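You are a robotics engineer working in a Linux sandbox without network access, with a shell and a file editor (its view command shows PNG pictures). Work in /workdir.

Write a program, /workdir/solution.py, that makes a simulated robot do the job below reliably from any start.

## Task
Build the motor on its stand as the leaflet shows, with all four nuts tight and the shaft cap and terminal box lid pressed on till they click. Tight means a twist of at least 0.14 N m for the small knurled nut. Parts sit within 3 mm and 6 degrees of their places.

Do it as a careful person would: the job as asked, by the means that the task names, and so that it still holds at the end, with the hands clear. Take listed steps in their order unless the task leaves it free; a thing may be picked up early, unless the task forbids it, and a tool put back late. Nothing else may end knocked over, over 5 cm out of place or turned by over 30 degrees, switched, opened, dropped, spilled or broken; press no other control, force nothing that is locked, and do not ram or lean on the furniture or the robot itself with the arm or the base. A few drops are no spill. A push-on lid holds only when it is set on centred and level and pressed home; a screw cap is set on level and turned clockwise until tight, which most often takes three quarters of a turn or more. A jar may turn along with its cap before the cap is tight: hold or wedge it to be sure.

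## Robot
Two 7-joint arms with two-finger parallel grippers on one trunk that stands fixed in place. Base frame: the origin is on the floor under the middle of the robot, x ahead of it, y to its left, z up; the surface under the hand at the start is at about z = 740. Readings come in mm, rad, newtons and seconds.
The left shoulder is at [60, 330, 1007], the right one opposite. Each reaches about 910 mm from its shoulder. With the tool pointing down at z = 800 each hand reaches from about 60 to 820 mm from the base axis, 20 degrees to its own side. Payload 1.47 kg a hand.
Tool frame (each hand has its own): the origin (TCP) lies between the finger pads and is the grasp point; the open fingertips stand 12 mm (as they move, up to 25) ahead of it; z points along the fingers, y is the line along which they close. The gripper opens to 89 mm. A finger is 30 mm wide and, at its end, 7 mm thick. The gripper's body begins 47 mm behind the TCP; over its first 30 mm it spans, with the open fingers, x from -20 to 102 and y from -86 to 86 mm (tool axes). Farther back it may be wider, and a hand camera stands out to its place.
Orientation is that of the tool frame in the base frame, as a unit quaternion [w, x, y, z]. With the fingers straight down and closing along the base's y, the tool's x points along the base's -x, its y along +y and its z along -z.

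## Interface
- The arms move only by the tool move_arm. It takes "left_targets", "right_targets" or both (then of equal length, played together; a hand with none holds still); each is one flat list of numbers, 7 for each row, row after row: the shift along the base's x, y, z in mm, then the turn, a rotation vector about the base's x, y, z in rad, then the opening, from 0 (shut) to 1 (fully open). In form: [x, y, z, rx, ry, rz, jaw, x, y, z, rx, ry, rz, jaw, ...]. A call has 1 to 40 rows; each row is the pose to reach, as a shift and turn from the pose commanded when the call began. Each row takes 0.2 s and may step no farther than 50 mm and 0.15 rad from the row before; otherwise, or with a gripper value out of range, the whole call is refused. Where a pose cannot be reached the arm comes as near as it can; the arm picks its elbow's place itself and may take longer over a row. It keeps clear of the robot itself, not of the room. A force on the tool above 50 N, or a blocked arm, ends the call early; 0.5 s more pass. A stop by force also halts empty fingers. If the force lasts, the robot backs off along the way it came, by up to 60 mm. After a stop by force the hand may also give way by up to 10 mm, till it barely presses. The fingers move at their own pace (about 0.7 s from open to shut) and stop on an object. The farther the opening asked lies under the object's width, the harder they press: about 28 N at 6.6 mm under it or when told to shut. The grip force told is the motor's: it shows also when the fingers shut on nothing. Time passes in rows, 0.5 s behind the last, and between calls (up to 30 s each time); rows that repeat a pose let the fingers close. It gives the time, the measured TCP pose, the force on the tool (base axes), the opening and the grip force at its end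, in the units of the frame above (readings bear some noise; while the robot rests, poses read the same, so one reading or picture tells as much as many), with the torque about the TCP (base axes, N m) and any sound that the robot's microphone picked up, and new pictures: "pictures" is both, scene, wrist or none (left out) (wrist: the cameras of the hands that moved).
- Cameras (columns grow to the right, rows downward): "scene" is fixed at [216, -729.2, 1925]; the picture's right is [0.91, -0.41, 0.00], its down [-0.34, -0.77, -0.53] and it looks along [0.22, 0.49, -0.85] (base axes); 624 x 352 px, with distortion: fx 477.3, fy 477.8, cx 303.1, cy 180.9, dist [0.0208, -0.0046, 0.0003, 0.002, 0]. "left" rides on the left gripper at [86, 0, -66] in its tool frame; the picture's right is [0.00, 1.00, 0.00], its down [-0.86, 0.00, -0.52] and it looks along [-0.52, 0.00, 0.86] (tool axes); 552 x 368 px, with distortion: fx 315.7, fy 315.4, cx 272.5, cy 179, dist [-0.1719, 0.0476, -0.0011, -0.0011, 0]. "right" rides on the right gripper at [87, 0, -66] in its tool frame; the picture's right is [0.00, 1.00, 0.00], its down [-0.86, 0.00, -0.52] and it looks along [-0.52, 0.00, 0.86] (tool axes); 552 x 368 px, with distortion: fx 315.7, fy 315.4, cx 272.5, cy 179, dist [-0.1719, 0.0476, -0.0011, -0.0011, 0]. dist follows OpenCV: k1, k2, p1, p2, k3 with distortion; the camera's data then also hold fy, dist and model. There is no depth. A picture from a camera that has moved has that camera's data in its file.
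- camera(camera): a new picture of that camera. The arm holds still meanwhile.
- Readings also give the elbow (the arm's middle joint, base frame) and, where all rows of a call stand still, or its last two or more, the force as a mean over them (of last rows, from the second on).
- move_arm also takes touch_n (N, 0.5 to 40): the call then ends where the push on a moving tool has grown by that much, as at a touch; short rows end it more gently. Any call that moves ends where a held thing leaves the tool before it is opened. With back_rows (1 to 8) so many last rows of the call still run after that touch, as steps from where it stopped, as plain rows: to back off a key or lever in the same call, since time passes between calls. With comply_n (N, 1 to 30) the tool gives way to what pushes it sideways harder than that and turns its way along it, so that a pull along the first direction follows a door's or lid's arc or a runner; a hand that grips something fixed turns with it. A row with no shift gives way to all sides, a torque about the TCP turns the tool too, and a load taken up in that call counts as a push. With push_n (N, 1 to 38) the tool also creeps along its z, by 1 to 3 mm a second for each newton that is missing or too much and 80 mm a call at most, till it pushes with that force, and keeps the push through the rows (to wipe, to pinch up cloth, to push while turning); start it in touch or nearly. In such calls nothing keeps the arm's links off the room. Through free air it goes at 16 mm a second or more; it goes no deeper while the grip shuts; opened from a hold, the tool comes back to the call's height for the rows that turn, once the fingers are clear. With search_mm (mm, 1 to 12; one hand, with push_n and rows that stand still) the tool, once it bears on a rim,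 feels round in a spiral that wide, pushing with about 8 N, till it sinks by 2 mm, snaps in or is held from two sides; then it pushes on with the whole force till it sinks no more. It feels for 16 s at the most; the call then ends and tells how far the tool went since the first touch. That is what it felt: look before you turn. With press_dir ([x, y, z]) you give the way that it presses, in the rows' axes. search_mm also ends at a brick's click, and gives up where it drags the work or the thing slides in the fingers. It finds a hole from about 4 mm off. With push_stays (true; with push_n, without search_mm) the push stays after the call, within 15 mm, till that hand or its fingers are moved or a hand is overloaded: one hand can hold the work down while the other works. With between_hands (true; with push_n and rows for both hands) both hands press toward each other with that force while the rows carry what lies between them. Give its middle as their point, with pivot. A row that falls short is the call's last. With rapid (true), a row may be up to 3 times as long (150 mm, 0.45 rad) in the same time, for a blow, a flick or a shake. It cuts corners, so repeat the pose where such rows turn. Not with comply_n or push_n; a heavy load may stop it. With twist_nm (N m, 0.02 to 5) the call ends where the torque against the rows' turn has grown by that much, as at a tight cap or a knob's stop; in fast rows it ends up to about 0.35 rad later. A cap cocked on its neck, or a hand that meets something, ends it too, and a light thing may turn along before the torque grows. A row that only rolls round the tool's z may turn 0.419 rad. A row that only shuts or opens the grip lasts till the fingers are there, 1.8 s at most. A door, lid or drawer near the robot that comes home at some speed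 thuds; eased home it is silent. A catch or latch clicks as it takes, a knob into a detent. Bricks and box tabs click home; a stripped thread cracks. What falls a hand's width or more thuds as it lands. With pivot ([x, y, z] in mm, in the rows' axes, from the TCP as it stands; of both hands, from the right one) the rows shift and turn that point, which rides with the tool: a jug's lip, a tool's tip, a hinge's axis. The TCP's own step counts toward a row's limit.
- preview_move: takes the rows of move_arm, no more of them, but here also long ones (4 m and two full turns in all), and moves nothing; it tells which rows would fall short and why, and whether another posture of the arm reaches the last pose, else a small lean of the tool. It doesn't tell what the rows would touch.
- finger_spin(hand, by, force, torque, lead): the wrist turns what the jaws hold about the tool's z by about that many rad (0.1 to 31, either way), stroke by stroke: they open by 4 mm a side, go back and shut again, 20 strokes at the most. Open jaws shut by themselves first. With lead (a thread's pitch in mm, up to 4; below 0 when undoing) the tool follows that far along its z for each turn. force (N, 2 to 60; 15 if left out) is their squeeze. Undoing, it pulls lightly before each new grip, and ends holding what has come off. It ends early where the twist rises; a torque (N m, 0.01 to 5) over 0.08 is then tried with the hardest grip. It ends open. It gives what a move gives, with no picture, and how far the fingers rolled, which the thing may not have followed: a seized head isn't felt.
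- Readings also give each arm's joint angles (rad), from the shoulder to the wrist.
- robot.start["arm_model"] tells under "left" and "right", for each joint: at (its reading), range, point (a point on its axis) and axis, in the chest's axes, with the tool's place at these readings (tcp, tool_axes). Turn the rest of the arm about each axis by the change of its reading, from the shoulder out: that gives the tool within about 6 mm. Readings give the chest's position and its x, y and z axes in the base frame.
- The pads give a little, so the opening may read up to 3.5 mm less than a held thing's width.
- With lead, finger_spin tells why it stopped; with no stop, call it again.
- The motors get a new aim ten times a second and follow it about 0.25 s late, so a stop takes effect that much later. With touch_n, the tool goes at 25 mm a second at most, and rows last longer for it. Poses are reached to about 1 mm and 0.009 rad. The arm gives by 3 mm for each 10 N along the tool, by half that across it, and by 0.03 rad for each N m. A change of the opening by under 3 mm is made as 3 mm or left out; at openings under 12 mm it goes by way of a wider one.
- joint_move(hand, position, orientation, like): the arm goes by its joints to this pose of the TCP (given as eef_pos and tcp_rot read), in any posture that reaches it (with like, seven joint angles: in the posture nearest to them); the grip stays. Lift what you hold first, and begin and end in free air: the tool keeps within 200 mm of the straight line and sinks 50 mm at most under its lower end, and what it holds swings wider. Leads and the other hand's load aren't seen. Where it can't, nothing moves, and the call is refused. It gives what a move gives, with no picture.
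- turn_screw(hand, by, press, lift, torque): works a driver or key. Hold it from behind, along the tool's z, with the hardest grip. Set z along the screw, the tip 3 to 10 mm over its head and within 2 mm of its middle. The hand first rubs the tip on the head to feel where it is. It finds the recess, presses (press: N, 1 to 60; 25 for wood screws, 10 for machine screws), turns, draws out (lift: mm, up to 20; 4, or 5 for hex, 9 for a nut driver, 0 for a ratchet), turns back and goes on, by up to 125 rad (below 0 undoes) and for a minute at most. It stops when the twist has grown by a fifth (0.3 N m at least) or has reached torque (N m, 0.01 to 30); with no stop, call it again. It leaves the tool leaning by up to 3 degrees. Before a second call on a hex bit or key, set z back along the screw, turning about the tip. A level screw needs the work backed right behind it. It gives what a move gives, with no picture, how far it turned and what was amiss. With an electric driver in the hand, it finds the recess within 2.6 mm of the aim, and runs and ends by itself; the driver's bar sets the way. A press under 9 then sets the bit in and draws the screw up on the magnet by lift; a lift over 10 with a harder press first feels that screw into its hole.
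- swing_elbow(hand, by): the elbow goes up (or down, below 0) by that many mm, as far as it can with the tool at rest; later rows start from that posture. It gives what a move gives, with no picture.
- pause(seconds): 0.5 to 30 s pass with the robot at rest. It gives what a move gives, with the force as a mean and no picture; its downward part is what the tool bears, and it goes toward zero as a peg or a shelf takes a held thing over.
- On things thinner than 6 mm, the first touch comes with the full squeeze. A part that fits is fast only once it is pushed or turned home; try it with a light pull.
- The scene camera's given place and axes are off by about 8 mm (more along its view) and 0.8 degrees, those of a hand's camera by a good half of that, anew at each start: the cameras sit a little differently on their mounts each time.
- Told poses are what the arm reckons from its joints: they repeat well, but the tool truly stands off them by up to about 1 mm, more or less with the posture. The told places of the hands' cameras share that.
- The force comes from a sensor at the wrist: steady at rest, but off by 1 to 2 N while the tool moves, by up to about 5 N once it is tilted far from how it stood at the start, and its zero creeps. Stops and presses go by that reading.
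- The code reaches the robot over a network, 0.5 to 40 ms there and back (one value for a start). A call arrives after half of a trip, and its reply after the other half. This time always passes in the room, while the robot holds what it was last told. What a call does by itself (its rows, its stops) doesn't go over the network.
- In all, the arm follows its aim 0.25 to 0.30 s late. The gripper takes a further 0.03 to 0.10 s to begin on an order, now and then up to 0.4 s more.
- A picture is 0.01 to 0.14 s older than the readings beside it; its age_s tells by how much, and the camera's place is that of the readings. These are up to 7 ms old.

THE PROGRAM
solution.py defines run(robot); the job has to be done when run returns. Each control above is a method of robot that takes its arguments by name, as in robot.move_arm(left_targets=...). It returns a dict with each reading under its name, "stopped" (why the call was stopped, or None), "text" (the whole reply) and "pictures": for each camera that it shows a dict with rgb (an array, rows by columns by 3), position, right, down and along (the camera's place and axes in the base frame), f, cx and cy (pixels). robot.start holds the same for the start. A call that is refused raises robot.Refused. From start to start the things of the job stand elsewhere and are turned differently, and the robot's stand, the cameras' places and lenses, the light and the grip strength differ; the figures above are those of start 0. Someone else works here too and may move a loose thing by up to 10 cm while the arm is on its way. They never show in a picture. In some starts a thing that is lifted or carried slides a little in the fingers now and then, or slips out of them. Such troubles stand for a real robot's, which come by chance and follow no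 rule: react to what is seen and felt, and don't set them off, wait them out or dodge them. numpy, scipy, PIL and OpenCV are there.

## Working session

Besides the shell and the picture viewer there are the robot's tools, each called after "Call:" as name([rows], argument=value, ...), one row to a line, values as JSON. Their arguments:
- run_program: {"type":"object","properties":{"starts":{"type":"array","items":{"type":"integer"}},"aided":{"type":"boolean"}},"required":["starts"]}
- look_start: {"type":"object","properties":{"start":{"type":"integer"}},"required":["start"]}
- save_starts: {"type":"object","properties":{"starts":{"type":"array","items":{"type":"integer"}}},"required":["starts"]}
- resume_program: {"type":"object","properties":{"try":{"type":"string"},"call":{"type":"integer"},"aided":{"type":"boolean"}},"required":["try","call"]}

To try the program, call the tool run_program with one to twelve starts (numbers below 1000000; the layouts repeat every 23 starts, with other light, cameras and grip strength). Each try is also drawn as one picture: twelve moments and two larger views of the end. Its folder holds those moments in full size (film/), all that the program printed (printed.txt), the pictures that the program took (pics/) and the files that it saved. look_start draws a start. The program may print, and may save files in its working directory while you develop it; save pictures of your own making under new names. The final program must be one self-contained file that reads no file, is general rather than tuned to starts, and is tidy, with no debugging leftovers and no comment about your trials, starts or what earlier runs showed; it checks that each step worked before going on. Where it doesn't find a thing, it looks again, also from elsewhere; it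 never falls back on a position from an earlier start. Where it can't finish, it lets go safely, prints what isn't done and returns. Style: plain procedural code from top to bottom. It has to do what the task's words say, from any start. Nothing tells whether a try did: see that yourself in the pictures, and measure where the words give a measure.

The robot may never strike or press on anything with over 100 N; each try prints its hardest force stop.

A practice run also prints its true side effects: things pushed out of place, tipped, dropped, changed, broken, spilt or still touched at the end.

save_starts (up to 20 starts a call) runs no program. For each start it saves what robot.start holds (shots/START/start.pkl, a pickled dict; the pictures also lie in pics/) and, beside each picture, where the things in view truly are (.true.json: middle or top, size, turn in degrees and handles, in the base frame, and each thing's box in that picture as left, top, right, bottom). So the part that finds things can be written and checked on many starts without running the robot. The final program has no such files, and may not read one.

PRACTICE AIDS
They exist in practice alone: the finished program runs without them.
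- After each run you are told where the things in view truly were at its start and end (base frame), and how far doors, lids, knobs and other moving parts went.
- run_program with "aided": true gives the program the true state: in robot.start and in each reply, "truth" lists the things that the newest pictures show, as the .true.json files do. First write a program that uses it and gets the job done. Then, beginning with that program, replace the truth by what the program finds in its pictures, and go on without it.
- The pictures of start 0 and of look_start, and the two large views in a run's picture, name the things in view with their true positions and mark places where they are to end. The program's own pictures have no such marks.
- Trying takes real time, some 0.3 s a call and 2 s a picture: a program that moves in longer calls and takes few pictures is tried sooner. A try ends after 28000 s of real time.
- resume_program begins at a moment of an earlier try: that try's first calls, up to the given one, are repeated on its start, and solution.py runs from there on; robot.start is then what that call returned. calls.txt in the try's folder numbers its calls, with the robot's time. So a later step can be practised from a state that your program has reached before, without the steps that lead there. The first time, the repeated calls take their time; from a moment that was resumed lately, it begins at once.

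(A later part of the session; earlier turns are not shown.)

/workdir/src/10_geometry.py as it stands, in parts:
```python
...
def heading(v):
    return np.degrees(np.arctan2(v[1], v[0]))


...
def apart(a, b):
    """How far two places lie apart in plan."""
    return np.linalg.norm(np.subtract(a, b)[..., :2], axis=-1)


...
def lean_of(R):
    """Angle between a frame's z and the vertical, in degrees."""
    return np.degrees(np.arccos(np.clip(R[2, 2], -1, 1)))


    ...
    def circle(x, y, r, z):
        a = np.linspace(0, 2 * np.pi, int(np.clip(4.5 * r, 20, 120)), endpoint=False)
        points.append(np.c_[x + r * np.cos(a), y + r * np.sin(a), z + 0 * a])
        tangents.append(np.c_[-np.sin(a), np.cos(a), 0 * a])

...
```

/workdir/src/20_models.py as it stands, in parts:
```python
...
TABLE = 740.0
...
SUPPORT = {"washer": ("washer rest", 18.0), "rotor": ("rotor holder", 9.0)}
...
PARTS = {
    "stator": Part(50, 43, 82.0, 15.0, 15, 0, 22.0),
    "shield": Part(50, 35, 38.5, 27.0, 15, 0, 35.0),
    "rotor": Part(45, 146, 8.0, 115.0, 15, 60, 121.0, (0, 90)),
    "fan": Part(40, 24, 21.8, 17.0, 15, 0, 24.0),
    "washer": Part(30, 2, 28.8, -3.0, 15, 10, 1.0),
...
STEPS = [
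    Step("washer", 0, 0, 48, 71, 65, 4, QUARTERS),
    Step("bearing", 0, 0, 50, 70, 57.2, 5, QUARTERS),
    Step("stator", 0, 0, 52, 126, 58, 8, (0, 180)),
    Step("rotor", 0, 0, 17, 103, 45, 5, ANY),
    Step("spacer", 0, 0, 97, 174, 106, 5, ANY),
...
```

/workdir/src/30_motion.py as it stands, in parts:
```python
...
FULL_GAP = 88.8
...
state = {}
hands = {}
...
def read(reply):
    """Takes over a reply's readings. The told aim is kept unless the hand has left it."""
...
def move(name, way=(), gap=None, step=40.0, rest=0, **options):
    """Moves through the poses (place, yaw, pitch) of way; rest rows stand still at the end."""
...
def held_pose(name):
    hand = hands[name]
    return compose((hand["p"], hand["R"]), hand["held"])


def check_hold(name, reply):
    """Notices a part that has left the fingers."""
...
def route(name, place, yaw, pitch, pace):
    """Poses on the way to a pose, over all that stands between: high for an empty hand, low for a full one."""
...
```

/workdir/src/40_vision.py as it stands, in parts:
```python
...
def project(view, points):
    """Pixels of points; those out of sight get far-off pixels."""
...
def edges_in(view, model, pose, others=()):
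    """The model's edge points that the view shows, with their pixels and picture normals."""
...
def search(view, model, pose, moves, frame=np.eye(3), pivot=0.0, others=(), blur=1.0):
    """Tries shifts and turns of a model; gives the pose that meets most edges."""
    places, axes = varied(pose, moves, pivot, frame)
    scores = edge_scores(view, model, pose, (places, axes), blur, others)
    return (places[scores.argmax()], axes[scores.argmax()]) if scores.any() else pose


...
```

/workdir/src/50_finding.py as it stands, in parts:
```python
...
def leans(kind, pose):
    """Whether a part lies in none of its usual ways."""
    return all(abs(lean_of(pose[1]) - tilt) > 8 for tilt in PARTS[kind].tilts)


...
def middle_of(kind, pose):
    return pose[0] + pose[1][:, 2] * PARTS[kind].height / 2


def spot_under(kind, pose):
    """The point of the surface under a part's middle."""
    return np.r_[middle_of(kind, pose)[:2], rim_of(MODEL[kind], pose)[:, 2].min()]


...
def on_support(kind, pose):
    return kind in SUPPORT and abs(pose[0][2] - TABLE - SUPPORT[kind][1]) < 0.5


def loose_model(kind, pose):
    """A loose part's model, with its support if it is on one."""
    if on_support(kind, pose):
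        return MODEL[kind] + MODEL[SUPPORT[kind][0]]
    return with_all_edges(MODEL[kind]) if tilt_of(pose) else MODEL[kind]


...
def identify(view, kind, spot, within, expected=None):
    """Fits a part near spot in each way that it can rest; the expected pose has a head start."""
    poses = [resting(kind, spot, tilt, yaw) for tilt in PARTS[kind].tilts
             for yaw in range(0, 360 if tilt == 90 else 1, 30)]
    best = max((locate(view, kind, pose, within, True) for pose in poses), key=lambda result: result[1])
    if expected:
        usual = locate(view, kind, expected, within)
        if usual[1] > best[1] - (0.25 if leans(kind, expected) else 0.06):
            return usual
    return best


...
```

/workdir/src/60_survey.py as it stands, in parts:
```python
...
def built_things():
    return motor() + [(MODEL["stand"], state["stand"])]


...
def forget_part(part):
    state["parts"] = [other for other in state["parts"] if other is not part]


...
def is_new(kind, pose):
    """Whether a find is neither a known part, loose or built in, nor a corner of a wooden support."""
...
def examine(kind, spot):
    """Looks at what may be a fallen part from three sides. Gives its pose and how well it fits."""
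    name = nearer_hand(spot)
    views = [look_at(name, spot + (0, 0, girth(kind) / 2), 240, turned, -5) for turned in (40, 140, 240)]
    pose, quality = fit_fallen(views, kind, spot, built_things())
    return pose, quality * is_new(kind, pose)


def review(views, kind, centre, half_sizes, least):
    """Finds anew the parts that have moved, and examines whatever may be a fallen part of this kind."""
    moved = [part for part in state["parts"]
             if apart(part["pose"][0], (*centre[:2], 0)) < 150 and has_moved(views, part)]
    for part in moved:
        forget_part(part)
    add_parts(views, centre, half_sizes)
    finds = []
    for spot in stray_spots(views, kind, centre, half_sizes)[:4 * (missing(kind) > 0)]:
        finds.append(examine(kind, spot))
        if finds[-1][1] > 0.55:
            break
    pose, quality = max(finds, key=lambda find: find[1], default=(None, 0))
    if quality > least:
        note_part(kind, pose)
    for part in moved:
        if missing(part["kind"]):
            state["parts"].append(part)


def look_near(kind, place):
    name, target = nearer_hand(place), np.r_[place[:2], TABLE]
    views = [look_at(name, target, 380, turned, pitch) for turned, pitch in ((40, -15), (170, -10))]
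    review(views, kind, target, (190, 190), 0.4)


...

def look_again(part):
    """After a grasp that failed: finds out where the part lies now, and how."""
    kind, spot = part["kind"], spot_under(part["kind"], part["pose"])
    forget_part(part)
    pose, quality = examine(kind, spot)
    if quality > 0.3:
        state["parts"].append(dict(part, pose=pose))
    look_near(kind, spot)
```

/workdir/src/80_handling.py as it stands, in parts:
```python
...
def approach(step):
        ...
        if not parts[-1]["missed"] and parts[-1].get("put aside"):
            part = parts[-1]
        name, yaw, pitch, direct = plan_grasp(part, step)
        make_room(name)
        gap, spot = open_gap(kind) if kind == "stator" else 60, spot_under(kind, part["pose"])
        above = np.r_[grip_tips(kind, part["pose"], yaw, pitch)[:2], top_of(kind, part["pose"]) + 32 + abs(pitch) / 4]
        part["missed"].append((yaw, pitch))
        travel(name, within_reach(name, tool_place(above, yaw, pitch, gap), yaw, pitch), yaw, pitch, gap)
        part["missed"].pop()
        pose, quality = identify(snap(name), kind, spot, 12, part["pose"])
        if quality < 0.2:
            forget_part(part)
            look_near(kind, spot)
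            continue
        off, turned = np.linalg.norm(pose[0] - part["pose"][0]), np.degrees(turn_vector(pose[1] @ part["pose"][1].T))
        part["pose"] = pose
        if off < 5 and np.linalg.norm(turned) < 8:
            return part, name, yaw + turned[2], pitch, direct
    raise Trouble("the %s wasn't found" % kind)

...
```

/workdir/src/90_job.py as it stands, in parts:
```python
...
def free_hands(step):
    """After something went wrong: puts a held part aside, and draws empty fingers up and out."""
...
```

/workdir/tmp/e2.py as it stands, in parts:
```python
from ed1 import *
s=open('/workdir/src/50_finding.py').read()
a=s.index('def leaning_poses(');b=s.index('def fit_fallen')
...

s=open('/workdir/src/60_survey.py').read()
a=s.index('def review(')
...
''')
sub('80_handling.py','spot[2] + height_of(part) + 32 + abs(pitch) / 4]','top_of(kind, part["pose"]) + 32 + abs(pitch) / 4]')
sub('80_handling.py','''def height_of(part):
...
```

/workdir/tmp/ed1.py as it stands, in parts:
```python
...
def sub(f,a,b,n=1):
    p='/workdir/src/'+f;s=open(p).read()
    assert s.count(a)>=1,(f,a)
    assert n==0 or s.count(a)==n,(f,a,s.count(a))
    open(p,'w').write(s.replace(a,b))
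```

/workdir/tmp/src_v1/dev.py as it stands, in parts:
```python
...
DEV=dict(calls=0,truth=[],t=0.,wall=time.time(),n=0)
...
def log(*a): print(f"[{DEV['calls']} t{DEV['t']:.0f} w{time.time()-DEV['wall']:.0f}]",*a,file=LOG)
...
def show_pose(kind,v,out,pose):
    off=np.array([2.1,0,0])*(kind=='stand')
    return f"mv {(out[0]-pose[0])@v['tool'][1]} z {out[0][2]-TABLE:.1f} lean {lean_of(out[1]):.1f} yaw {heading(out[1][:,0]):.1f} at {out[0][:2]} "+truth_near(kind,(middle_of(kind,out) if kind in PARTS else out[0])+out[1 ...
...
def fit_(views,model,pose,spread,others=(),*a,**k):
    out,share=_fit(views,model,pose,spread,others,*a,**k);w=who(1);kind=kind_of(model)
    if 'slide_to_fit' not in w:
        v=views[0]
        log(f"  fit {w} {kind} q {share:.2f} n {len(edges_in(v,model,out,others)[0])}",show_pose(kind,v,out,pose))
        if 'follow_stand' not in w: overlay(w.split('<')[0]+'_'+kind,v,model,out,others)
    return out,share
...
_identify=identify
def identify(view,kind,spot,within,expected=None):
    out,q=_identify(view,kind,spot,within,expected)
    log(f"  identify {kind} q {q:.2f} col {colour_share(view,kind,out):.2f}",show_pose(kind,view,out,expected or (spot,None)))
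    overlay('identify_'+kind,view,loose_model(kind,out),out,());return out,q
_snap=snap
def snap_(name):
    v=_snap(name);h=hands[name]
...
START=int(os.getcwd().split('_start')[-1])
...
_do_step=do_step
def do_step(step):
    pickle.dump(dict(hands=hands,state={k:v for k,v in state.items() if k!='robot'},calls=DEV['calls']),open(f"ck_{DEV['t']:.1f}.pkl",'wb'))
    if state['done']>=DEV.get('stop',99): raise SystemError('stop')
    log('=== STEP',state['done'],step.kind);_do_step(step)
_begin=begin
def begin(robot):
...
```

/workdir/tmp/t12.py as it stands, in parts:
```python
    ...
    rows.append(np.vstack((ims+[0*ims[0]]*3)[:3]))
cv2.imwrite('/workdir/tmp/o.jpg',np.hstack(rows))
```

```bash
cd /workdir/tmp && cat > e3.py <<'EOF'
from ed1 import *
s=open('/workdir/src/60_survey.py').read()
a=s.index('def look_again(')
s=s[:a]+'''def look_again(kind, spot):
    """After a grasp that failed: finds out where the part is now, and how it lies."""
    look_near(kind, spot)
    for part in state["parts"]:
        if part["kind"] == kind and apart(middle_of(kind, part["pose"]), spot) < 12:
            part["pose"], quality = examine(kind, spot)
            if quality < 0.24:
                forget_part(part)


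'''
open('/workdir/src/60_survey.py','w').write(s)
sub('60_survey.py','''    pose, quality = fit_fallen(views, kind, spot, built_things())
    return pose, quality * is_new(kind, pose)
''','''    return fit_fallen(views, kind, spot, built_things())
''')
sub('60_survey.py','''        finds.append(examine(kind, spot))
''','''        pose, quality = examine(kind, spot)
        finds.append((pose, quality * is_new(kind, pose)))
''')
sub('80_handling.py','look_again(part)','look_again(kind, spot_under(kind, pose))')
sub('50_finding.py','(0.25 if leans(kind, expected) else 0.06)','0.06')
sub('50_finding.py','''    return kind in SUPPORT and abs(pose[0][2] - TABLE - SUPPORT[kind][1]) < 0.5''','''    return kind in SUPPORT and abs(pose[0][2] - TABLE - SUPPORT[kind][1]) < 0.5 and lean_of(pose[1]) < 1''')
sub('80_handling.py','''        part["missed"].pop()
''','''        part["missed"].pop()
        if leans(kind, part["pose"]):
            return part, name, yaw, pitch, direct
''')
sub('dev.py','''_snap=snap
''','''_fit_fallen=fit_fallen
def fit_fallen(views,kind,spot,others):
    t=time.process_time();out,q=_fit_fallen(views,kind,spot,others)
    log(f"  EXAMINE {kind} spot {spot} q {q:.2f} {time.process_time()-t:.0f}s top {heading(out[1][:,2]):.0f} mid {middle_of(kind,out)}",show_pose(kind,views[0],out,(spot,None)))
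    ims=[]
    for v in views:
        u=np.clip(project(v,middle_of(kind,out)[None])[0].astype(int),0,(551,367));h=int(np.clip(PARTS[kind].radius*2.5,50,100));sc=150/h
        im=cv2.resize(cv2.copyMakeBorder(v['rgb'][:,:,::-1],200,200,200,200,0)[u[1]+200-h:u[1]+200+h,u[0]+200-h:u[0]+200+h],(300,300),interpolation=cv2.INTER_CUBIC)
        for p in edges_in(v,loose_model(kind,out),out,others)[1][::2]: cv2.circle(im,tuple(int(x) for x in (p-u+h+.5)*sc*16),8,(0,255,255),-1,cv2.LINE_AA,4)
        ims.append(im[::-1,::-1])
    cv2.imwrite(f"dbg/{DEV['calls']:04d}_examine_{kind}.jpg",np.hstack(ims))
    return out,q
_snap=snap
''')
sub('dev.py',"if 'slide_to_fit' not in w:","if 'slide_to_fit' not in w and 'refined' not in w:")
sub('dev.py','''    out,q=_identify(view,kind,spot,within,expected)
''','''    out,q=_identify(view,kind,spot,within,expected)
    if not expected: return out,q
''')
sub('dev.py',"_do_step(step)\n_begin","""
    try: _do_step(step)
    except Trouble as e:
        log('FAILED STEP',step.kind,e);print('FAILED STEP',step.kind,e)
        if not DEV.get('goon') or step.kind in('stator','rotor','shield'): raise
        with suppress(Trouble): free_hands(step)
_begin""")
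EOF
python3 e3.py; sed -i "s/log('=== STEP',state\['done'\],step.kind);$/log('=== STEP',state['done'],step.kind)/" ../src/dev.py; grep -n "=== STEP" -A5 ../src/dev.py | head -12
cat > inject_rand.py <<'EOF'
import random
RND=random.Random(START)
DEV['goon']=True
DROPS={i:RND.uniform(0.35,1.0) for i,s in enumerate(STEPS) if RND.random()<(0.4 if s.kind=='nut' else 0.75)}
if START==301: DROPS={0:0.9,1:0.85,2:0.9};DEV['stop']=3
if START==302: DROPS={0:0.8,1:0.93,2:0.8};DEV['stop']=3
_travel=travel
def travel(name,place,yaw,pitch,gap=None,within=8.):
    h=hands[name]
    if h['held'] and state['done'] in DROPS:
        f=DROPS.pop(state['done'])
        R=route(name,place,yaw,pitch,25.)
        if R: move(name,R[:int(len(R)*f)+1],step=28)
        jaw=h['jaw'];p=held_pose(name)[0];log('INJECT TROUBLE drop',h['kind'],f'{f:.2f}',p,'in stand frame',(p-state['stand'][0])@state['stand'][1])
        move(name,gap=min(h['gap']+10,88.8),rest=2)
        check_hold(name,move(name,gap=jaw*FULL_GAP,rest=2))
    return _travel(name,place,yaw,pitch,gap,within)
EOF
cp inject_rand.py inject.py; cd ../src; ../tmp/mk.sh [0-9]*.py dev.py; cat ../tmp/sumlog.py; cat ../tmp/lg.py
```

```text
109:    log('=== STEP',state['done'],step.kind)
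110-    try: _do_step(step)
111-    except Trouble as e:
112-        log('FAILED STEP',step.kind,e);print('FAILED STEP',step.kind,e)
113-        if not DEV.get('goon') or step.kind in('stator','rotor','shield'): raise
114-        with suppress(Trouble): free_hands(step)
import sys,re,glob
for d in sorted(glob.glob(f'/workdir/runs/{sys.argv[1]}_start*')):
    out=[];seen=set()
    for l in open(d+'/log.txt'):
        c=re.match(r'\[(\d+)',l);c=c.group(1) if c else ''
        if '=== STEP' in l: out.append('|'+l.split()[-1][:4])
        elif 'TROUBLE' in l:
            t=l.split('TROUBLE')[1].strip().replace('the ','').replace(' in fingers','').replace("hand didn't get to where it was sent","short");out.append(f'[{c} {t}]')
        elif '** find_in_place' in l and ' False fast' in l: out.append(f'({c} unseated)')
        elif 'look_at' in l and 'STEP' not in l and out and out[-1]!='L': out.append('L')
        elif '** start_thread False' in l: out.append(f'({c} nothread)')
        elif 'unwind' in l and 'begin' not in l: out.append('U')
        elif 'plan_grasp' in l and l.strip().endswith('False'): out.append('relay')
        elif 'Traceback' in l or 'REFUSED' in l: out.append('CRASH '+l[:80])
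        elif ' END ' in l: out.append(l.strip())
        if 'heard' in l and 'snap' not in l: out.append(f"<{c} {l.split('heard')[1].strip()[:20]}>")
    print(d.split('start')[-1],' '.join(out))
import sys,re,glob
run,start,a,b=sys.argv[1],sys.argv[2],int(sys.argv[3]),int(sys.argv[4])
flt=sys.argv[5] if len(sys.argv)>5 else None
for l in open(glob.glob(f'/workdir/runs/{run}_start{start}')[0]+'/log.txt'):
    m=re.match(r'\[(\d+) t\d+ w\d+\]',l)
    if not m:
        print(l.rstrip()[:200]);continue
    if not a<=int(m.group(1))<=b: continue
    if flt and not re.search(flt,l): continue
    l=m.group(1)+l[m.end():].rstrip()
    l=re.sub(r' T \[.*?\] j1,7 \[.*?\]','',l); l=re.sub(r'\s+',' ',l).replace('[ ','[').replace(' ]',']')
    l=l.replace('the force on the tool changed by as much as was asked','TOUCH').replace('moved(tool)','mv').replace('intool col','col').replace('<do_step','')
    l=re.sub(r'; the commanded pose now li.*','',l);l=re.sub(r'stopped in row (\d+) \(\w+ hand\):',r'@\1',l)
    if 'add_parts' in l: l=l.split()[0]+' add_parts MISSING'+l.split('MISSING')[1]
    print(l[:210])
```

Call:
run_program(starts=[301,302], aided=true)

```text
start 301: the program ran to its end; ended at 401 s after 196 calls; force stops 0; side effects: none; picture: runs/031_start301/film.png
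truly, at the start (base frame, mm): motor flange stand middle [577.0, 16.0, 798.0], turned -91.0 degrees; preload washer middle [458.0, 184.0, 759.0], turned -81.0 degrees; ball bearing middle [725.0, 372.0, 744.0], turned -11.0 degrees; fan motor stator middle [425.0, 37.0, 762.0], turned -64.0 degrees; cage rotor middle [606.0, 185.0, 822.0], turned -90.0 degrees; brass spacer middle [583.0, 330.0, 744.0], turned -159.0 degrees; ball bearing middle [711.0, 260.0, 744.0], turned -49.0 degrees; rear end shield middle [641.0, -170.0, 757.0], turned -175.0 degrees; shaft seal middle [379.0, -396.0, 744.0], turned 61.0 degrees; cooling fan middle [522.0, -366.0, 752.0], turned 5.0 degrees; run capacitor middle [716.0, 65.0, 771.0], turned -172.0 degrees; small knurled nut middle [515.0, -283.0, 750.0], turned 40.0 degrees; small knurled nut middle [690.0, -381.0, 750.0], turned 169.0 degrees; small knurled nut middle [630.0, -299.0, 750.0], turned 89.0 degrees; small knurled nut middle [493.0, -122.0, 750.0], turned 39.0 degrees; shaft cap middle [408.0, -192.0, 747.0], turned 81.0 degrees
truly, at the end (base frame, mm): motor flange stand middle [577.0, 16.0, 798.0], turned -91.0 degrees; ball bearing middle [577.0, 18.0, 794.0], turned -77.0 degrees; fan motor stator middle [577.0, 18.0, 814.0], turned -92.0 degrees; cage rotor middle [606.0, 185.0, 822.0], turned -90.0 degrees; brass spacer middle [583.0, 330.0, 744.0], turned -159.0 degrees; ball bearing middle [656.0, -17.0, 744.0], turned -76.0 degrees; rear end shield middle [641.0, -170.0, 757.0], turned -175.0 degrees; shaft seal middle [379.0, -396.0, 744.0], turned 61.0 degrees; cooling fan middle [522.0, -366.0, 752.0], turned 5.0 degrees; run capacitor middle [716.0, 65.0, 771.0], turned -172.0 degrees; small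 knurled nut middle [515.0, -283.0, 750.0], turned 40.0 degrees; small knurled nut middle [690.0, -381.0, 750.0], turned 169.0 degrees; small knurled nut middle [630.0, -299.0, 750.0], turned 89.0 degrees; small knurled nut middle [493.0, -122.0, 750.0], turned 39.0 degrees; shaft cap middle [408.0, -192.0, 747.0], turned 81.0 degrees; terminal box lid middle [741.0, -56.0, 748.0], turned -140.0 degrees

start 302: the program ran to its end; ended at 2415 s after 1514 calls; force stops 0; side effects: none; picture: runs/031_start302/film.png
truly, at the start (base frame, mm): motor flange stand middle [716.0, 106.0, 798.0], turned 5.0 degrees; preload washer middle [469.0, 285.0, 759.0], turned -84.0 degrees; ball bearing middle [501.0, 141.0, 744.0], turned -100.0 degrees; fan motor stator middle [609.0, 268.0, 762.0], turned -149.0 degrees; cage rotor middle [785.0, 438.0, 822.0], turned -77.0 degrees; brass spacer middle [528.0, 407.0, 744.0], turned 170.0 degrees; ball bearing middle [620.0, 492.0, 744.0], turned -146.0 degrees; rear end shield middle [530.0, 28.0, 757.0], turned -14.0 degrees; shaft seal middle [425.0, -36.0, 744.0], turned -24.0 degrees; cooling fan middle [700.0, -137.0, 752.0], turned 42.0 degrees; run capacitor middle [693.0, 442.0, 771.0], turned -42.0 degrees; small knurled nut middle [564.0, 133.0, 750.0], turned -46.0 degrees; small knurled nut middle [513.0, -187.0, 750.0], turned -87.0 degrees; small knurled nut middle [452.0, 133.0, 750.0], turned -129.0 degrees; small knurled nut middle [585.0, -163.0, 750.0], turned -43.0 degrees; shaft cap middle [500.0, -74.0, 747.0], turned 164.0 degrees
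truly, at the end (base frame, mm): 
FAILED STEP stator the stator doesn't go in
Not done: stator, rotor, spacer, bearing, shield, nut, nut, nut, nut, seal, fan, cap, lid, capacitor (the stator doesn't go in).
```

```bash
cd /workdir/tmp; python3 sumlog.py 031 | cut -c1-1500; python3 lg.py 031 301 0 2000 'EXAMINE|TROUBLE|plan_grasp|STEP'; python3 lg.py 031 302 0 330 'EXAMINE|TROUBLE|plan_grasp|STEP|find_in_place|lower'
```

```text
301 |wash [43 drop washer 0.90 [575.8  17.9 873.3] in stand frame [  0.2  -0.1 133.3]] [45 washer slipped out of fingers] |bear [58 drop bearing 0.85 [623.1  25.  869.8] in stand frame [ -8.5  47.1 129.8]] [60 bearing slipped out of fingers] [85 fingers didn't get hold of bearing] [105 fingers didn't get hold of bearing] U [132 fingers didn't get hold of bearing] [152 fingers didn't get hold of bearing] |stat U [190 drop stator 0.90 [576.4  17.9 870. ] in stand frame [ -0.1   0.3 130. ]] [192 stator slipped out of fingers] [196 t401 w428] END 3
302 |wash [77 drop washer 0.80 [694.1 192.4 875.4] in stand frame [  5.7  74.6 135.4]] <78 : thud> [79 washer slipped out of fingers] [166 washer slipped out of fingers] [195 washer slipped out of fingers] [227 washer slipped out of fingers] [256 washer slipped out of fingers] |bear [308 drop bearing 0.93 [687.3 140.3 871.1] in stand frame [ -5.8  23.  131.1]] [310 bearing slipped out of fingers] relay [353 fingers didn't get hold of bearing] relay [369 fingers didn't get hold of bearing] relay [386 fingers didn't get hold of bearing] relay [412 fingers didn't get hold of bearing] relay U [433 fingers didn't get hold of bearing] |stat [469 drop stator 0.80 [694.8 191.6 871.1] in stand frame [  5.   73.1 131.1]] [471 stator slipped out of fingers] [560 stator doesn't go in] [646 stator doesn't go in] [732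 stator doesn't go in] [815 stator doesn't go in] [904 stator doesn't go in] [989 stator doesn't go in] [1068 stator doesn't go in] [1150 stator doesn't go in] [1239 stator doesn't go in] [1325 stator doesn't go in] [1422 stator doesn't go in] [1505 stator doesn't go in] [1514 t2415 w3360] END 2
35 === STEP 0 washer
35 ** plan_grasp washer [457.1 184.7 758.] -> left 9 0 True
43 INJECT TROUBLE drop washer 0.90 [575.8 17.9 873.3] in stand frame [0.2 -0.1 133.3]
45 !! set_in TROUBLE the washer slipped out of the fingers
49 === STEP 1 bearing
49 ** plan_grasp bearing [709.4 258.8 740.] -> left 165 0 True
58 INJECT TROUBLE drop bearing 0.85 [623.1 25. 869.8] in stand frame [-8.5 47.1 129.8]
60 !! set_in TROUBLE the bearing slipped out of the fingers
67 ** plan_grasp bearing [655.3 -16.6 740.] -> left 180 0 True
85 EXAMINE bearing spot [655.8 -17.4 740.] q 0.94 0s top 0 mid [656.6 -16.4 744.5] mv [-0.5 1.2 -0.1] z 0.0 lean 0.0 yaw -0.0 at [656.6 -16.4] TRUE-est [-0.6 -0.6] z 0 tilt 0 yaw -76.0
85 !! grasp TROUBLE the fingers didn't get hold of the bearing
87 ** plan_grasp bearing [656.6 -16.4 740.] -> right -210 0 True
105 EXAMINE bearing spot [656.4 -16. 740.] q 0.96 0s top 0 mid [656.7 -16.6 744.5] mv [-0.4 -0.4 -0.1] z 0.0 lean 0.0 yaw -0.0 at [656.7 -16.6] TRUE-est [-0.7 -0.4] z 0 tilt 0 yaw -76.0
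105 !! grasp TROUBLE the fingers didn't get hold of the bearing
107 ** plan_grasp bearing [656.7 -16.6 740.] -> left 210 0 True
132 EXAMINE bearing spot [655.9 -17.2 740.] q 0.94 0s top 0 mid [656.7 -16.9 744.5] mv [-0.8 0.5 -0.1] z 0.0 lean 0.0 yaw -0.0 at [656.7 -16.9] TRUE-est [-0.7 -0.1] z 0 tilt 0 yaw -76.0
132 !! grasp TROUBLE the fingers didn't get hold of the bearing
134 ** plan_grasp bearing [656.7 -16.9 740.] -> right -180 0 True
152 EXAMINE bearing spot [656.8 -16.6 740.] q 0.96 0s top 0 mid [656.9 -16.7 744.5] mv [-0.1 -0.1 -0.] z 0.0 lean 0.0 yaw -0.0 at [656.9 -16.7] TRUE-est [-0.9 -0.3] z 0 tilt 0 yaw -76.0
152 !! grasp TROUBLE the fingers didn't get hold of the bearing
154 ** plan_grasp bearing [724.5 371.3 740.] -> left 240 0 True
180 === STEP 2 stator
180 ** plan_grasp stator [424.5 37.5 740.] -> right -245 0 True
190 INJECT TROUBLE drop stator 0.90 [576.4 17.9 870.] in stand frame [-0.1 0.3 130.]
192 !! set_in TROUBLE the stator slipped out of the fingers
66 === STEP 0 washer
66 ** plan_grasp washer [468.1 286.9 758.] -> left 16 0 True
77 INJECT TROUBLE drop washer 0.80 [694.1 192.4 875.4] in stand frame [5.7 74.6 135.4]
79 !! set_in TROUBLE the washer slipped out of the fingers
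91 EXAMINE washer spot [605.9 276.6 740.] q 0.17 4s top 0 mid [603.6 284.9 741.] mv [-2.8 8.1 -0.5] z 0.0 lean 0.0 yaw -0.0 at [603.6 284.9] TRUE-est [103.4 -0.9] z 0 tilt 0 yaw -72.0
98 EXAMINE washer spot [687.9 182.6 740.] q 0.39 4s top 0 mid [691.6 169.6 741.] mv [2.5 -13.3 0.4] z 0.0 lean 0.0 yaw 0.0 at [691.6 169.6] TRUE-est [15.4 114.4] z 0 tilt 0 yaw -72.0
104 EXAMINE washer spot [781.9 240.6 740.] q 0.02 4s top 40 mid [787.2 255.4 747.] mv [-9. -9.7 -9.7] z 7.0 lean 86.7 yaw -39.5 at [786.4 254.8] TRUE-est [-80.2 28.6] z 0 tilt 0 yaw -72.0
110 EXAMINE washer spot [819.9 218.6 740.] q 0.03 4s top 172 mid [804.8 193. 768.4] mv [18.8 27.7 -23.] z 28.1 lean 74.7 yaw -157.7 at [805.7 192.9] TRUE-est [-97.8 91.] z 0 tilt 0 yaw -72.0
150 EXAMINE washer spot [608. 270. 740.] q 0.17 5s top 0 mid [618.2 255. 741.] mv [-0. -18.1 -0.1] z 0.0 lean 0.0 yaw 0.0 at [618.2 255.] TRUE-est [88.8 29.] z 0 tilt 0 yaw -72.0
157 EXAMINE washer spot [706. 284. 740.] q 0.68 0s top 0 mid [707. 283. 741.] mv [-0.2 -1.4 -0.] z 0.0 lean 0.0 yaw 0.0 at [707. 283.] TRUE-est [-0. 1.] z 0 tilt 0 yaw -72.0
157 ** plan_grasp washer [707. 283. 740.] -> left 225 -8 True
166 !! grasp TROUBLE the washer slipped out of the fingers
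179 EXAMINE washer spot [603.5 272. 740.] q 0.16 4s top 0 mid [612. 287.9 741.] mv [-15.7 8.4 -2.9] z 0.0 lean 0.0 yaw -0.0 at [612. 287.9] TRUE-est [95. -3.9] z 0 tilt 0 yaw -71.0
186 EXAMINE washer spot [707.5 284. 740.] q 0.65 0s top 0 mid [707.2 283.8 741.] mv [0.4 -0. 0.1] z 0.0 lean 0.0 yaw 0.0 at [707.2 283.8] TRUE-est [-0.2 0.2] z 0 tilt 0 yaw -71.0
186 ** plan_grasp washer [707.2 283.8 740.] -> left 225 -8 True
195 !! grasp TROUBLE the washer slipped out of the fingers
208 EXAMINE washer spot [603.8 271.8 740.] q 0.16 4s top 0 mid [591.7 259.4 741.] mv [16.7 -3.5 3.] z 0.0 lean 0.0 yaw 0.0 at [591.7 259.4] TRUE-est [116.3 24.6] z 0 tilt 0 yaw -70.0
215 EXAMINE washer spot [707.8 283.8 740.] q 0.69 0s top 0 mid [707.9 282.9 741.] mv [0.5 -0.8 0.1] z 0.0 lean 0.0 yaw 0.0 at [707.9 282.9] TRUE-est [0.1 1.1] z 0 tilt 0 yaw -70.0
215 ** plan_grasp washer [707.9 282.9 740.] -> left 225 -8 True
227 !! grasp TROUBLE the washer slipped out of the fingers
240 EXAMINE washer spot [604.7 272.4 740.] q 0.18 4s top 0 mid [591.3 259.4 741.] mv [18.1 -3.2 3.3] z 0.0 lean 0.0 yaw 0.0 at [591.3 259.4] TRUE-est [118.7 23.6] z 0 tilt 0 yaw -69.0
247 EXAMINE washer spot [710.7 282.4 740.] q 0.71 0s top 0 mid [710.3 282. 741.] mv [0.6 -0.1 0.1] z 0.0 lean 0.0 yaw 0.0 at [710.3 282.] TRUE-est [-0.3 1.] z 0 tilt 0 yaw -69.0
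247 ** plan_grasp washer [710.3 282. 740.] -> left 225 -8 True
256 !! grasp TROUBLE the washer slipped out of the fingers
269 EXAMINE washer spot [602. 273.3 740.] q 0.18 4s top 0 mid [612. 288.4 741.] mv [-16.5 6.9 -3.] z 0.0 lean 0.0 yaw 0.0 at [612. 288.4] TRUE-est [98. -5.4] z 0 tilt 0 yaw -70.0
276 EXAMINE washer spot [710. 283.3 740.] q 0.71 0s top 0 mid [710.3 282.2 741.] mv [0.4 -1.1 0.1] z 0.0 lean 0.0 yaw 0.0 at [710.3 282.2] TRUE-est [-0.3 0.8] z 0 tilt 0 yaw -70.0
276 ** plan_grasp washer [710.3 282.2 740.] -> left 225 -8 True
295 L lower<feel_in 7 p [702.2 118.3 825.3] tip 60.5 yaw 185/-8 gap 27.6 18N F [0.1 0.4 0.9] @5 TOUCH
295 ** lower washer foot 58.1
296 L lower<press_home 5 p [702.5 118. 825.3] tip 60.5 yaw 185/-8 gap 27.6 18N F [-0.2 0.6 1.4] @4 TOUCH
296 ** lower washer foot 58.1
299 fit follow_stand<find_in_place stand q 0.73 n 977 mv [0.4 -0.4 0.1] z 0.0 lean 0.0 yaw 5.0 at [695.1 117.9] TRUE-est [-0.2 -0.1] z 0 tilt 0 yaw 5.0
299 fit follow_stand<find_in_place stand q 0.73 n 977 mv [0.4 -0.4 0.1] z 0.0 lean 0.0 yaw 5.0 at [695.1 117.9] TRUE-est [-0.2 -0.1] z 0 tilt 0 yaw 5.0
299 fit find_in_place<follow_up washer q 0.32 n 77 mv [0.5 0.3 0.2] z 47.9 lean 0.0 yaw 5.0 at [695.7 117.7] TRUE-est [0.3 0.3] z 48 tilt 0 yaw -104.0
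299 fit find_in_place<follow_up washer q 0.63 n 106 mv [0. -0.2 -0.3] z 62.2 lean 0.2 yaw 5.0 at [699.6 118.1] TRUE-est [-3.6 -0.1] z 48 tilt 0 yaw -104.0
299 ** find_in_place washer 48.0 True fast False
299 === STEP 1 bearing
299 ** plan_grasp bearing [500.5 141. 740.] -> left 15 0 True
308 INJECT TROUBLE drop bearing 0.93 [687.3 140.3 871.1] in stand frame [-5.8 23. 131.1]
310 !! set_in TROUBLE the bearing slipped out of the fingers
322 EXAMINE bearing spot [597.3 256.3 740.] q 0.49 5s top -58 mid [615.2 242.3 781.8] mv [-0.2 -16.7 -41.8] z 41.0 lean 80.9 yaw -126.4 at [612.8 246.1] TRUE-est [72.8 -103.3] z 44 tilt 42 yaw -111.0
329 EXAMINE bearing spot [585.3 306.3 740.] q 0.51 5s top 129 mid [593. 287.8 783.4] mv [12.6 -23.5 -40.8] z 42.3 lean 75.8 yaw 171.7 at [595.8 284.5] TRUE-est [95. -148.8] z 44 tilt 42 yaw -111.0
```

```bash
cd /workdir/tmp; python3 lg.py 031 301 67 105 'grasp|close_on|identify|approach'; python3 lg.py 031 302 310 470 'EXAMINE|TROUBLE|plan_grasp|STEP|stray'; cd ../runs/031_start302/dbg; ls | grep examine | head -30
```

```text
67 ** plan_grasp bearing [655.3 -16.6 740.] -> left 180 0 True
69 identify bearing q 0.84 col 1.00 mv [0.5 0.8 0.] z 0.0 lean 0.0 yaw 0.0 at [655.8 -17.4] TRUE-est [0.2 0.4] z 0 tilt 0 yaw -76.0
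69 ** approach
70 L grasp<bring 1 p [655.7 -15.4 801.1] tip 37.2 yaw 180/0 gap 39.5 0N F [0. -0.1 -0.2]
71 L settle<grasp 2 p [655.7 -16.7 783.] tip 19.1 yaw 180/0 gap 39.5 0N F [0. -0.2 -0.3]
72 L grasp<bring 1 p [656.5 -17.1 775.5] tip 11.6 yaw 180/0 gap 39.5 0N F [0.4 -0.4 0.3] @1 TOUCH
73 L grasp<bring 2 p [656.4 -17.1 775.5] tip 11.6 yaw 180/0 gap 39.5 0N F [0.6 -0.2 0.4]
74 L rise<grasp 5 p [656.4 -17. 825.3] tip 61.4 yaw 180/0 gap 39.5 0N F [0.2 -0.1 -0.2]
85 !! grasp TROUBLE the fingers didn't get hold of the bearing
87 ** plan_grasp bearing [656.6 -16.4 740.] -> right -210 0 True
89 identify bearing q 0.72 col 1.00 mv [-0.3 -0.2 -0.] z 0.0 lean 0.0 yaw -0.0 at [656.4 -16.] TRUE-est [-0.4 -1.] z 0 tilt 0 yaw -76.0
89 ** approach
90 R grasp<bring 1 p [657. -16.8 800.6] tip 36.7 yaw -210/0 gap 40.0 0N F [-0.2 -0.1 0.2]
91 R settle<grasp 2 p [656.7 -15.9 782.5] tip 18.6 yaw -210/0 gap 40.0 0N F [-0.2 -0.1 0.2]
92 R grasp<bring 1 p [657.4 -15.7 776.8] tip 12.9 yaw -210/0 gap 40.0 0N F [-0.3 -0.5 1.2] @1 TOUCH
93 R grasp<bring 2 p [657.5 -15.4 776.9] tip 13.0 yaw -210/0 gap 40.0 0N F [0.1 -0.2 0.7]
94 R rise<grasp 5 p [657.2 -16. 827.1] tip 63.2 yaw -210/0 gap 40.0 0N F [-0.2 -0.1 0.]
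105 !! grasp TROUBLE the fingers didn't get hold of the bearing
310 !! set_in TROUBLE the bearing slipped out of the fingers
316 ** stray_spots bearing [[np.float64(597.0), np.float64(256.0), np.float64(740.0)], [np.float64(585.0), np.float64(306.0), np.float64(740.0)], [np.float64(689.0), np.float64(140.0), np.float64(788.0)]]
322 EXAMINE bearing spot [597.3 256.3 740.] q 0.49 5s top -58 mid [615.2 242.3 781.8] mv [-0.2 -16.7 -41.8] z 41.0 lean 80.9 yaw -126.4 at [612.8 246.1] TRUE-est [72.8 -103.3] z 44 tilt 42 yaw -111.0
329 EXAMINE bearing spot [585.3 306.3 740.] q 0.51 5s top 129 mid [593. 287.8 783.4] mv [12.6 -23.5 -40.8] z 42.3 lean 75.8 yaw 171.7 at [595.8 284.5] TRUE-est [95. -148.8] z 44 tilt 42 yaw -111.0
336 EXAMINE bearing spot [689.3 140.3 788.] q 0.86 5s top 106 mid [687.9 138.5 801.3] mv [4.2 -4.1 -9.4] z 58.0 lean 43.0 yaw 95.2 at [688.8 135.6] TRUE-est [0.1 0.5] z 44 tilt 42 yaw -111.0
336 ** plan_grasp bearing [688.8 135.6 798.] -> left 146 -40.0 False
347 ** stray_spots bearing [[np.float64(596.0), np.float64(257.0), np.float64(740.0)], [np.float64(586.0), np.float64(307.0), np.float64(740.0)]]
353 EXAMINE bearing spot [687.9 138.5 787.8] q 0.84 5s top 104 mid [688. 138.6 801.2] mv [2.1 -2.9 -9.9] z 57.9 lean 42.7 yaw 12.8 at [688.8 135.7] TRUE-est [-0. 0.4] z 44 tilt 42 yaw -111.0
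353 !! grasp TROUBLE the fingers didn't get hold of the bearing
353 ** plan_grasp bearing [688.8 135.7 797.9] -> left 104 -60.0 False
363 ** stray_spots bearing [[np.float64(596.0), np.float64(257.0), np.float64(740.0)], [np.float64(596.0), np.float64(311.0), np.float64(740.0)]]
369 EXAMINE bearing spot [688. 138.6 787.7] q 0.79 5s top 104 mid [688.8 139.5 800.5] mv [1.1 -2.5 -9.3] z 57.1 lean 41.5 yaw 103.3 at [689.5 136.6] TRUE-est [0.2 0.5] z 44 tilt 41 yaw -111.0
369 !! grasp TROUBLE the fingers didn't get hold of the bearing
369 ** plan_grasp bearing [689.5 136.6 797.1] -> left 284 30.0 False
380 ** stray_spots bearing [[np.float64(615.0), np.float64(257.0), np.float64(740.0)], [np.float64(595.0), np.float64(311.0), np.float64(740.0)]]
386 EXAMINE bearing spot [688.8 139.5 787.2] q 0.85 6s top 100 mid [690.7 140.2 800.8] mv [0.4 -3. -10.5] z 57.5 lean 42.2 yaw 1.3 at [691.3 137.2] TRUE-est [0.3 0.8] z 44 tilt 40 yaw -109.0
386 !! grasp TROUBLE the fingers didn't get hold of the bearing
386 ** plan_grasp bearing [691.3 137.2 797.5] -> left 190 0.0 False
399 ** stray_spots bearing [[np.float64(597.0), np.float64(256.0), np.float64(740.0)], [np.float64(585.0), np.float64(306.0), np.float64(740.0)]]
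405 EXAMINE bearing spot [596.7 256.2 740.] q 0.47 6s top -78 mid [615.4 242. 785.1] mv [-2. -17.8 -45.3] z 44.3 lean 79.9 yaw -131.2 at [614.5 246.4] TRUE-est [75.6 -94.] z 44 tilt 90 yaw -170.0
412 EXAMINE bearing spot [584.7 306.2 740.] q 0.51 5s top 128 mid [592.1 288.3 783.1] mv [12.5 -23.2 -40.9] z 42.5 lean 82.1 yaw 168.5 at [594.9 284.8] TRUE-est [98.9 -140.3] z 44 tilt 90 yaw -170.0
412 !! grasp TROUBLE the fingers didn't get hold of the bearing
414 ** plan_grasp bearing [594.9 284.8 782.5] -> left 128 -60.0 False
427 ** stray_spots bearing [[np.float64(598.0), np.float64(284.0), np.float64(740.0)], [np.float64(598.0), np.float64(250.0), np.float64(740.0)], [np.float64(642.0), np.float64(294.0), np.float64(740.0)]]
433 EXAMINE bearing spot [592.1 288.3 767.6] q 0.53 6s top -68 mid [603.4 290.7 785.2] mv [-8.5 -0.1 -19.4] z 45.4 lean 92.7 yaw 136.1 at [601.7 294.9] TRUE-est [87.6 -142.7] z 44 tilt 90 yaw -170.0
433 !! grasp TROUBLE the fingers didn't get hold of the bearing
435 ** plan_grasp bearing [620.1 491.8 740.] -> left 270 0 True
459 === STEP 2 stator
459 ** plan_grasp stator [608.4 267.7 740.] -> left 301 0 True
461 ** plan_grasp stator [613.1 265.1 740.] -> left 300 0 True
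469 INJECT TROUBLE drop stator 0.80 [694.8 191.6 871.1] in stand frame [5. 73.1 131.1]
0091_examine_washer.jpg
0098_examine_washer.jpg
0104_examine_washer.jpg
0110_examine_washer.jpg
0150_examine_washer.jpg
0157_examine_washer.jpg
0179_examine_washer.jpg
0186_examine_washer.jpg
0208_examine_washer.jpg
0215_examine_washer.jpg
0240_examine_washer.jpg
0247_examine_washer.jpg
0269_examine_washer.jpg
0276_examine_washer.jpg
0322_examine_bearing.jpg
0329_examine_bearing.jpg
0336_examine_bearing.jpg
0353_examine_bearing.jpg
0369_examine_bearing.jpg
0386_examine_bearing.jpg
0405_examine_bearing.jpg
0412_examine_bearing.jpg
0433_examine_bearing.jpg
```

```bash
cd /workdir/tmp; cat > mon.py <<'EOF'
import sys,glob,cv2,numpy as np
# mon.py RUN_start:call ...  -> montage of examine overlays
ims=[]
for a in sys.argv[1:]:
    r,c=a.split(':');run,st=r.split('_')
    f=sorted(glob.glob(f'/workdir/runs/{run}_start{st}/dbg/{int(c):04d}_*.jpg'))[-1]
    im=cv2.imread(f)
    if im.shape[0]!=300: im=cv2.resize(im,(450,300));im=np.hstack([im,0*im])
    cv2.putText(im,a,(5,18),0,.55,(255,255,255),1);ims.append(cv2.resize(im,(720,240)))
if len(ims)%2: ims.append(0*ims[0])
cv2.imwrite('/workdir/tmp/o.jpg',np.vstack([np.hstack(ims[i:i+2]) for i in range(0,len(ims),2)]))
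EOF
python3 mon.py 031_301:85 031_302:98 031_302:322 031_302:336 031_302:386 031_302:412
```

```text
(no output)
```

View /workdir/tmp/o.jpg

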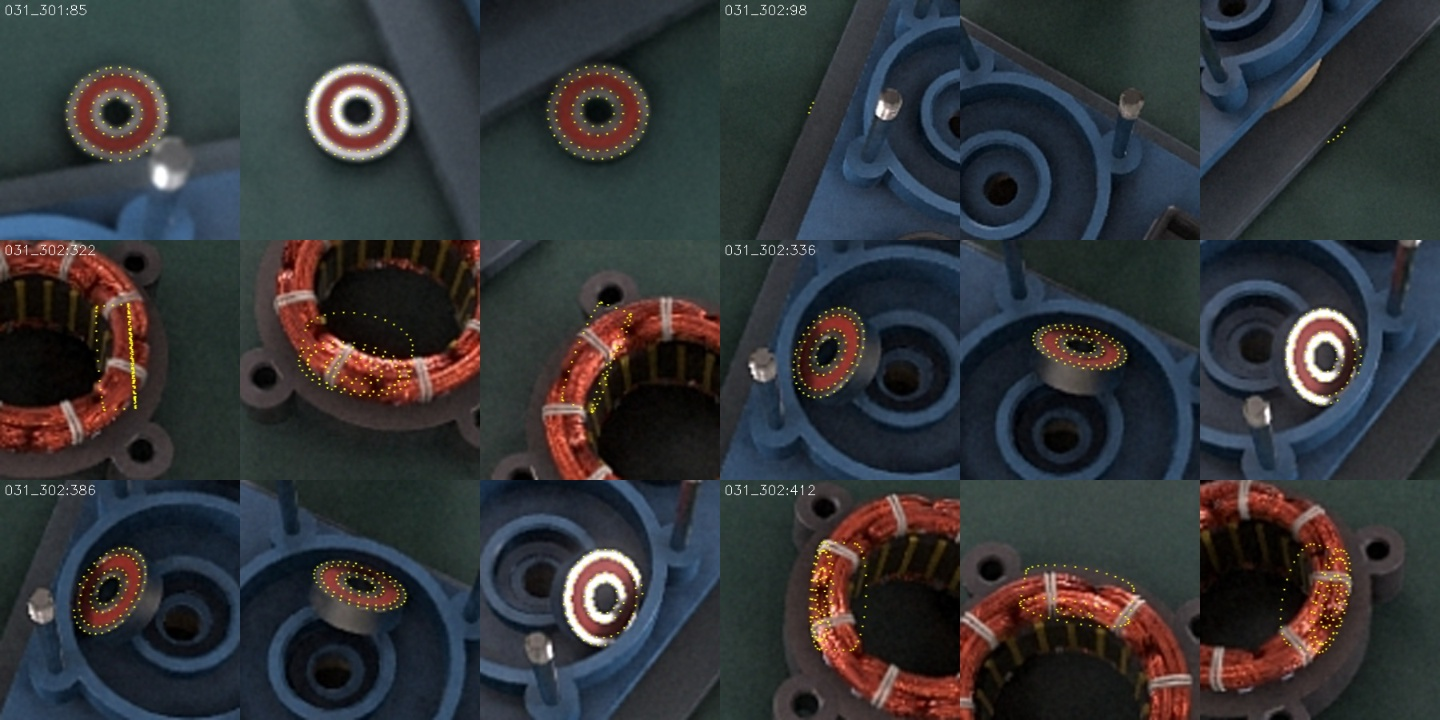

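```bash
cd /workdir/tmp; cat > slips.py <<'EOF'
import glob,re,numpy as np
for d in sorted(glob.glob('/workdir/runs/0[1-3]*_start*')):
    try: L=open(d+'/log.txt').read().split('\n')
    except: continue
    stand=None;inj=-99;g=None
    for i,l in enumerate(L):
        m=re.search(r'\*\* calibrate \w+ \[\s*([\d.-]+)\s+([\d.-]+)',l)
        if m: stand=np.array(m.groups(),float)
        if 'INJECT' in l: inj=i
        m=re.search(r'\] [LR] (\S+) (\d+) p \[\s*([\d.-]+)\s+([\d.-]+)\s+([\d.-]+)',l)
        if m:
            last=m
            if m.group(1).startswith('grasp') or m.group(1).startswith('close_on'): g=np.array(m.groups()[2:],float)
        if 'slipped' in l and 'TROUBLE' in l and i-inj>5 and stand is not None and '!!' in l and 'slipped' not in L[i-1]:
            p=np.array(last.groups()[2:],float)
            kind=l.split('the ')[1].split()[0]
            if kind=='washer' and 'grasp' in l: continue
            print(d[14:],kind,last.group(1),'from stand %.0f'%np.linalg.norm(p[:2]-stand),'from grasp %.0f'%np.linalg.norm(p-g),'total %.0f'%np.linalg.norm(g[:2]-stand))
EOF
python3 slips.py
```

```text
016_start36 nut travel<line_up from stand 47 from grasp 527 total 456
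016_start40 stator rise<grasp from stand 183 from grasp 36 total 183
016_start40 nut travel<line_up from stand 205 from grasp 160 total 205
016_start41 nut travel<line_up from stand 45 from grasp 395 total 309
016_start42 rotor rise<grasp from stand 269 from grasp 55 total 269
016_start42 spacer travel<line_up from stand 322 from grasp 198 total 372
016_start45 spacer travel<set_down from stand 218 from grasp 203 total 274
016_start45 nut travel<line_up from stand 45 from grasp 297 total 192
017_start51 nut travel<line_up from stand 264 from grasp 96 total 318
021_start56 bearing travel<line_up from stand 128 from grasp 220 total 320
021_start56 cap travel<line_up from stand 148 from grasp 284 total 416
021_start56 cap travel<set_down from stand 175 from grasp 323 total 144
021_start59 nut travel<line_up from stand 161 from grasp 242 total 391
021_start59 nut rise<grasp from stand 45 from grasp 26 total 45
021_start85 bearing travel<line_up from stand 82 from grasp 236 total 273
022_start203 lid rise<grasp from stand 182 from grasp 24 total 181
022_start59 bearing rise<grasp from stand 288 from grasp 25 total 288
022_start72 rotor rise<grasp from stand 339 from grasp 56 total 339
022_start72 nut travel<travel from stand 76 from grasp 192 total 151
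022_start81 shield rise<grasp from stand 342 from grasp 26 total 342
022_start81 shield travel<travel from stand 192 from grasp 30 total 192
022_start81 nut travel<travel from stand 96 from grasp 86 total 109
027_start110 nut travel<travel from stand 257 from grasp 163 total 392
027_start110 nut travel<travel from stand 241 from grasp 54 total 283
027_start110 seal travel<travel from stand 148 from grasp 123 total 237
027_start111 rotor rise<grasp from stand 267 from grasp 57 total 267
027_start111 shield rise<grasp from stand 197 from grasp 25 total 197
027_start112 bearing travel<travel from stand 238 from grasp 167 total 376
027_start117 nut travel<travel from stand 194 from grasp 202 total 321
027_start117 seal travel<travel from stand 126 from grasp 387 total 458
027_start117 cap travel<travel from stand 146 from grasp 171 total 270
027_start117 capacitor travel<travel from stand 116 from grasp 76 total 147
027_start214 nut travel<travel from stand 111 from grasp 105 total 162
027_start214 lid rise<grasp from stand 200 from grasp 25 total 200
```

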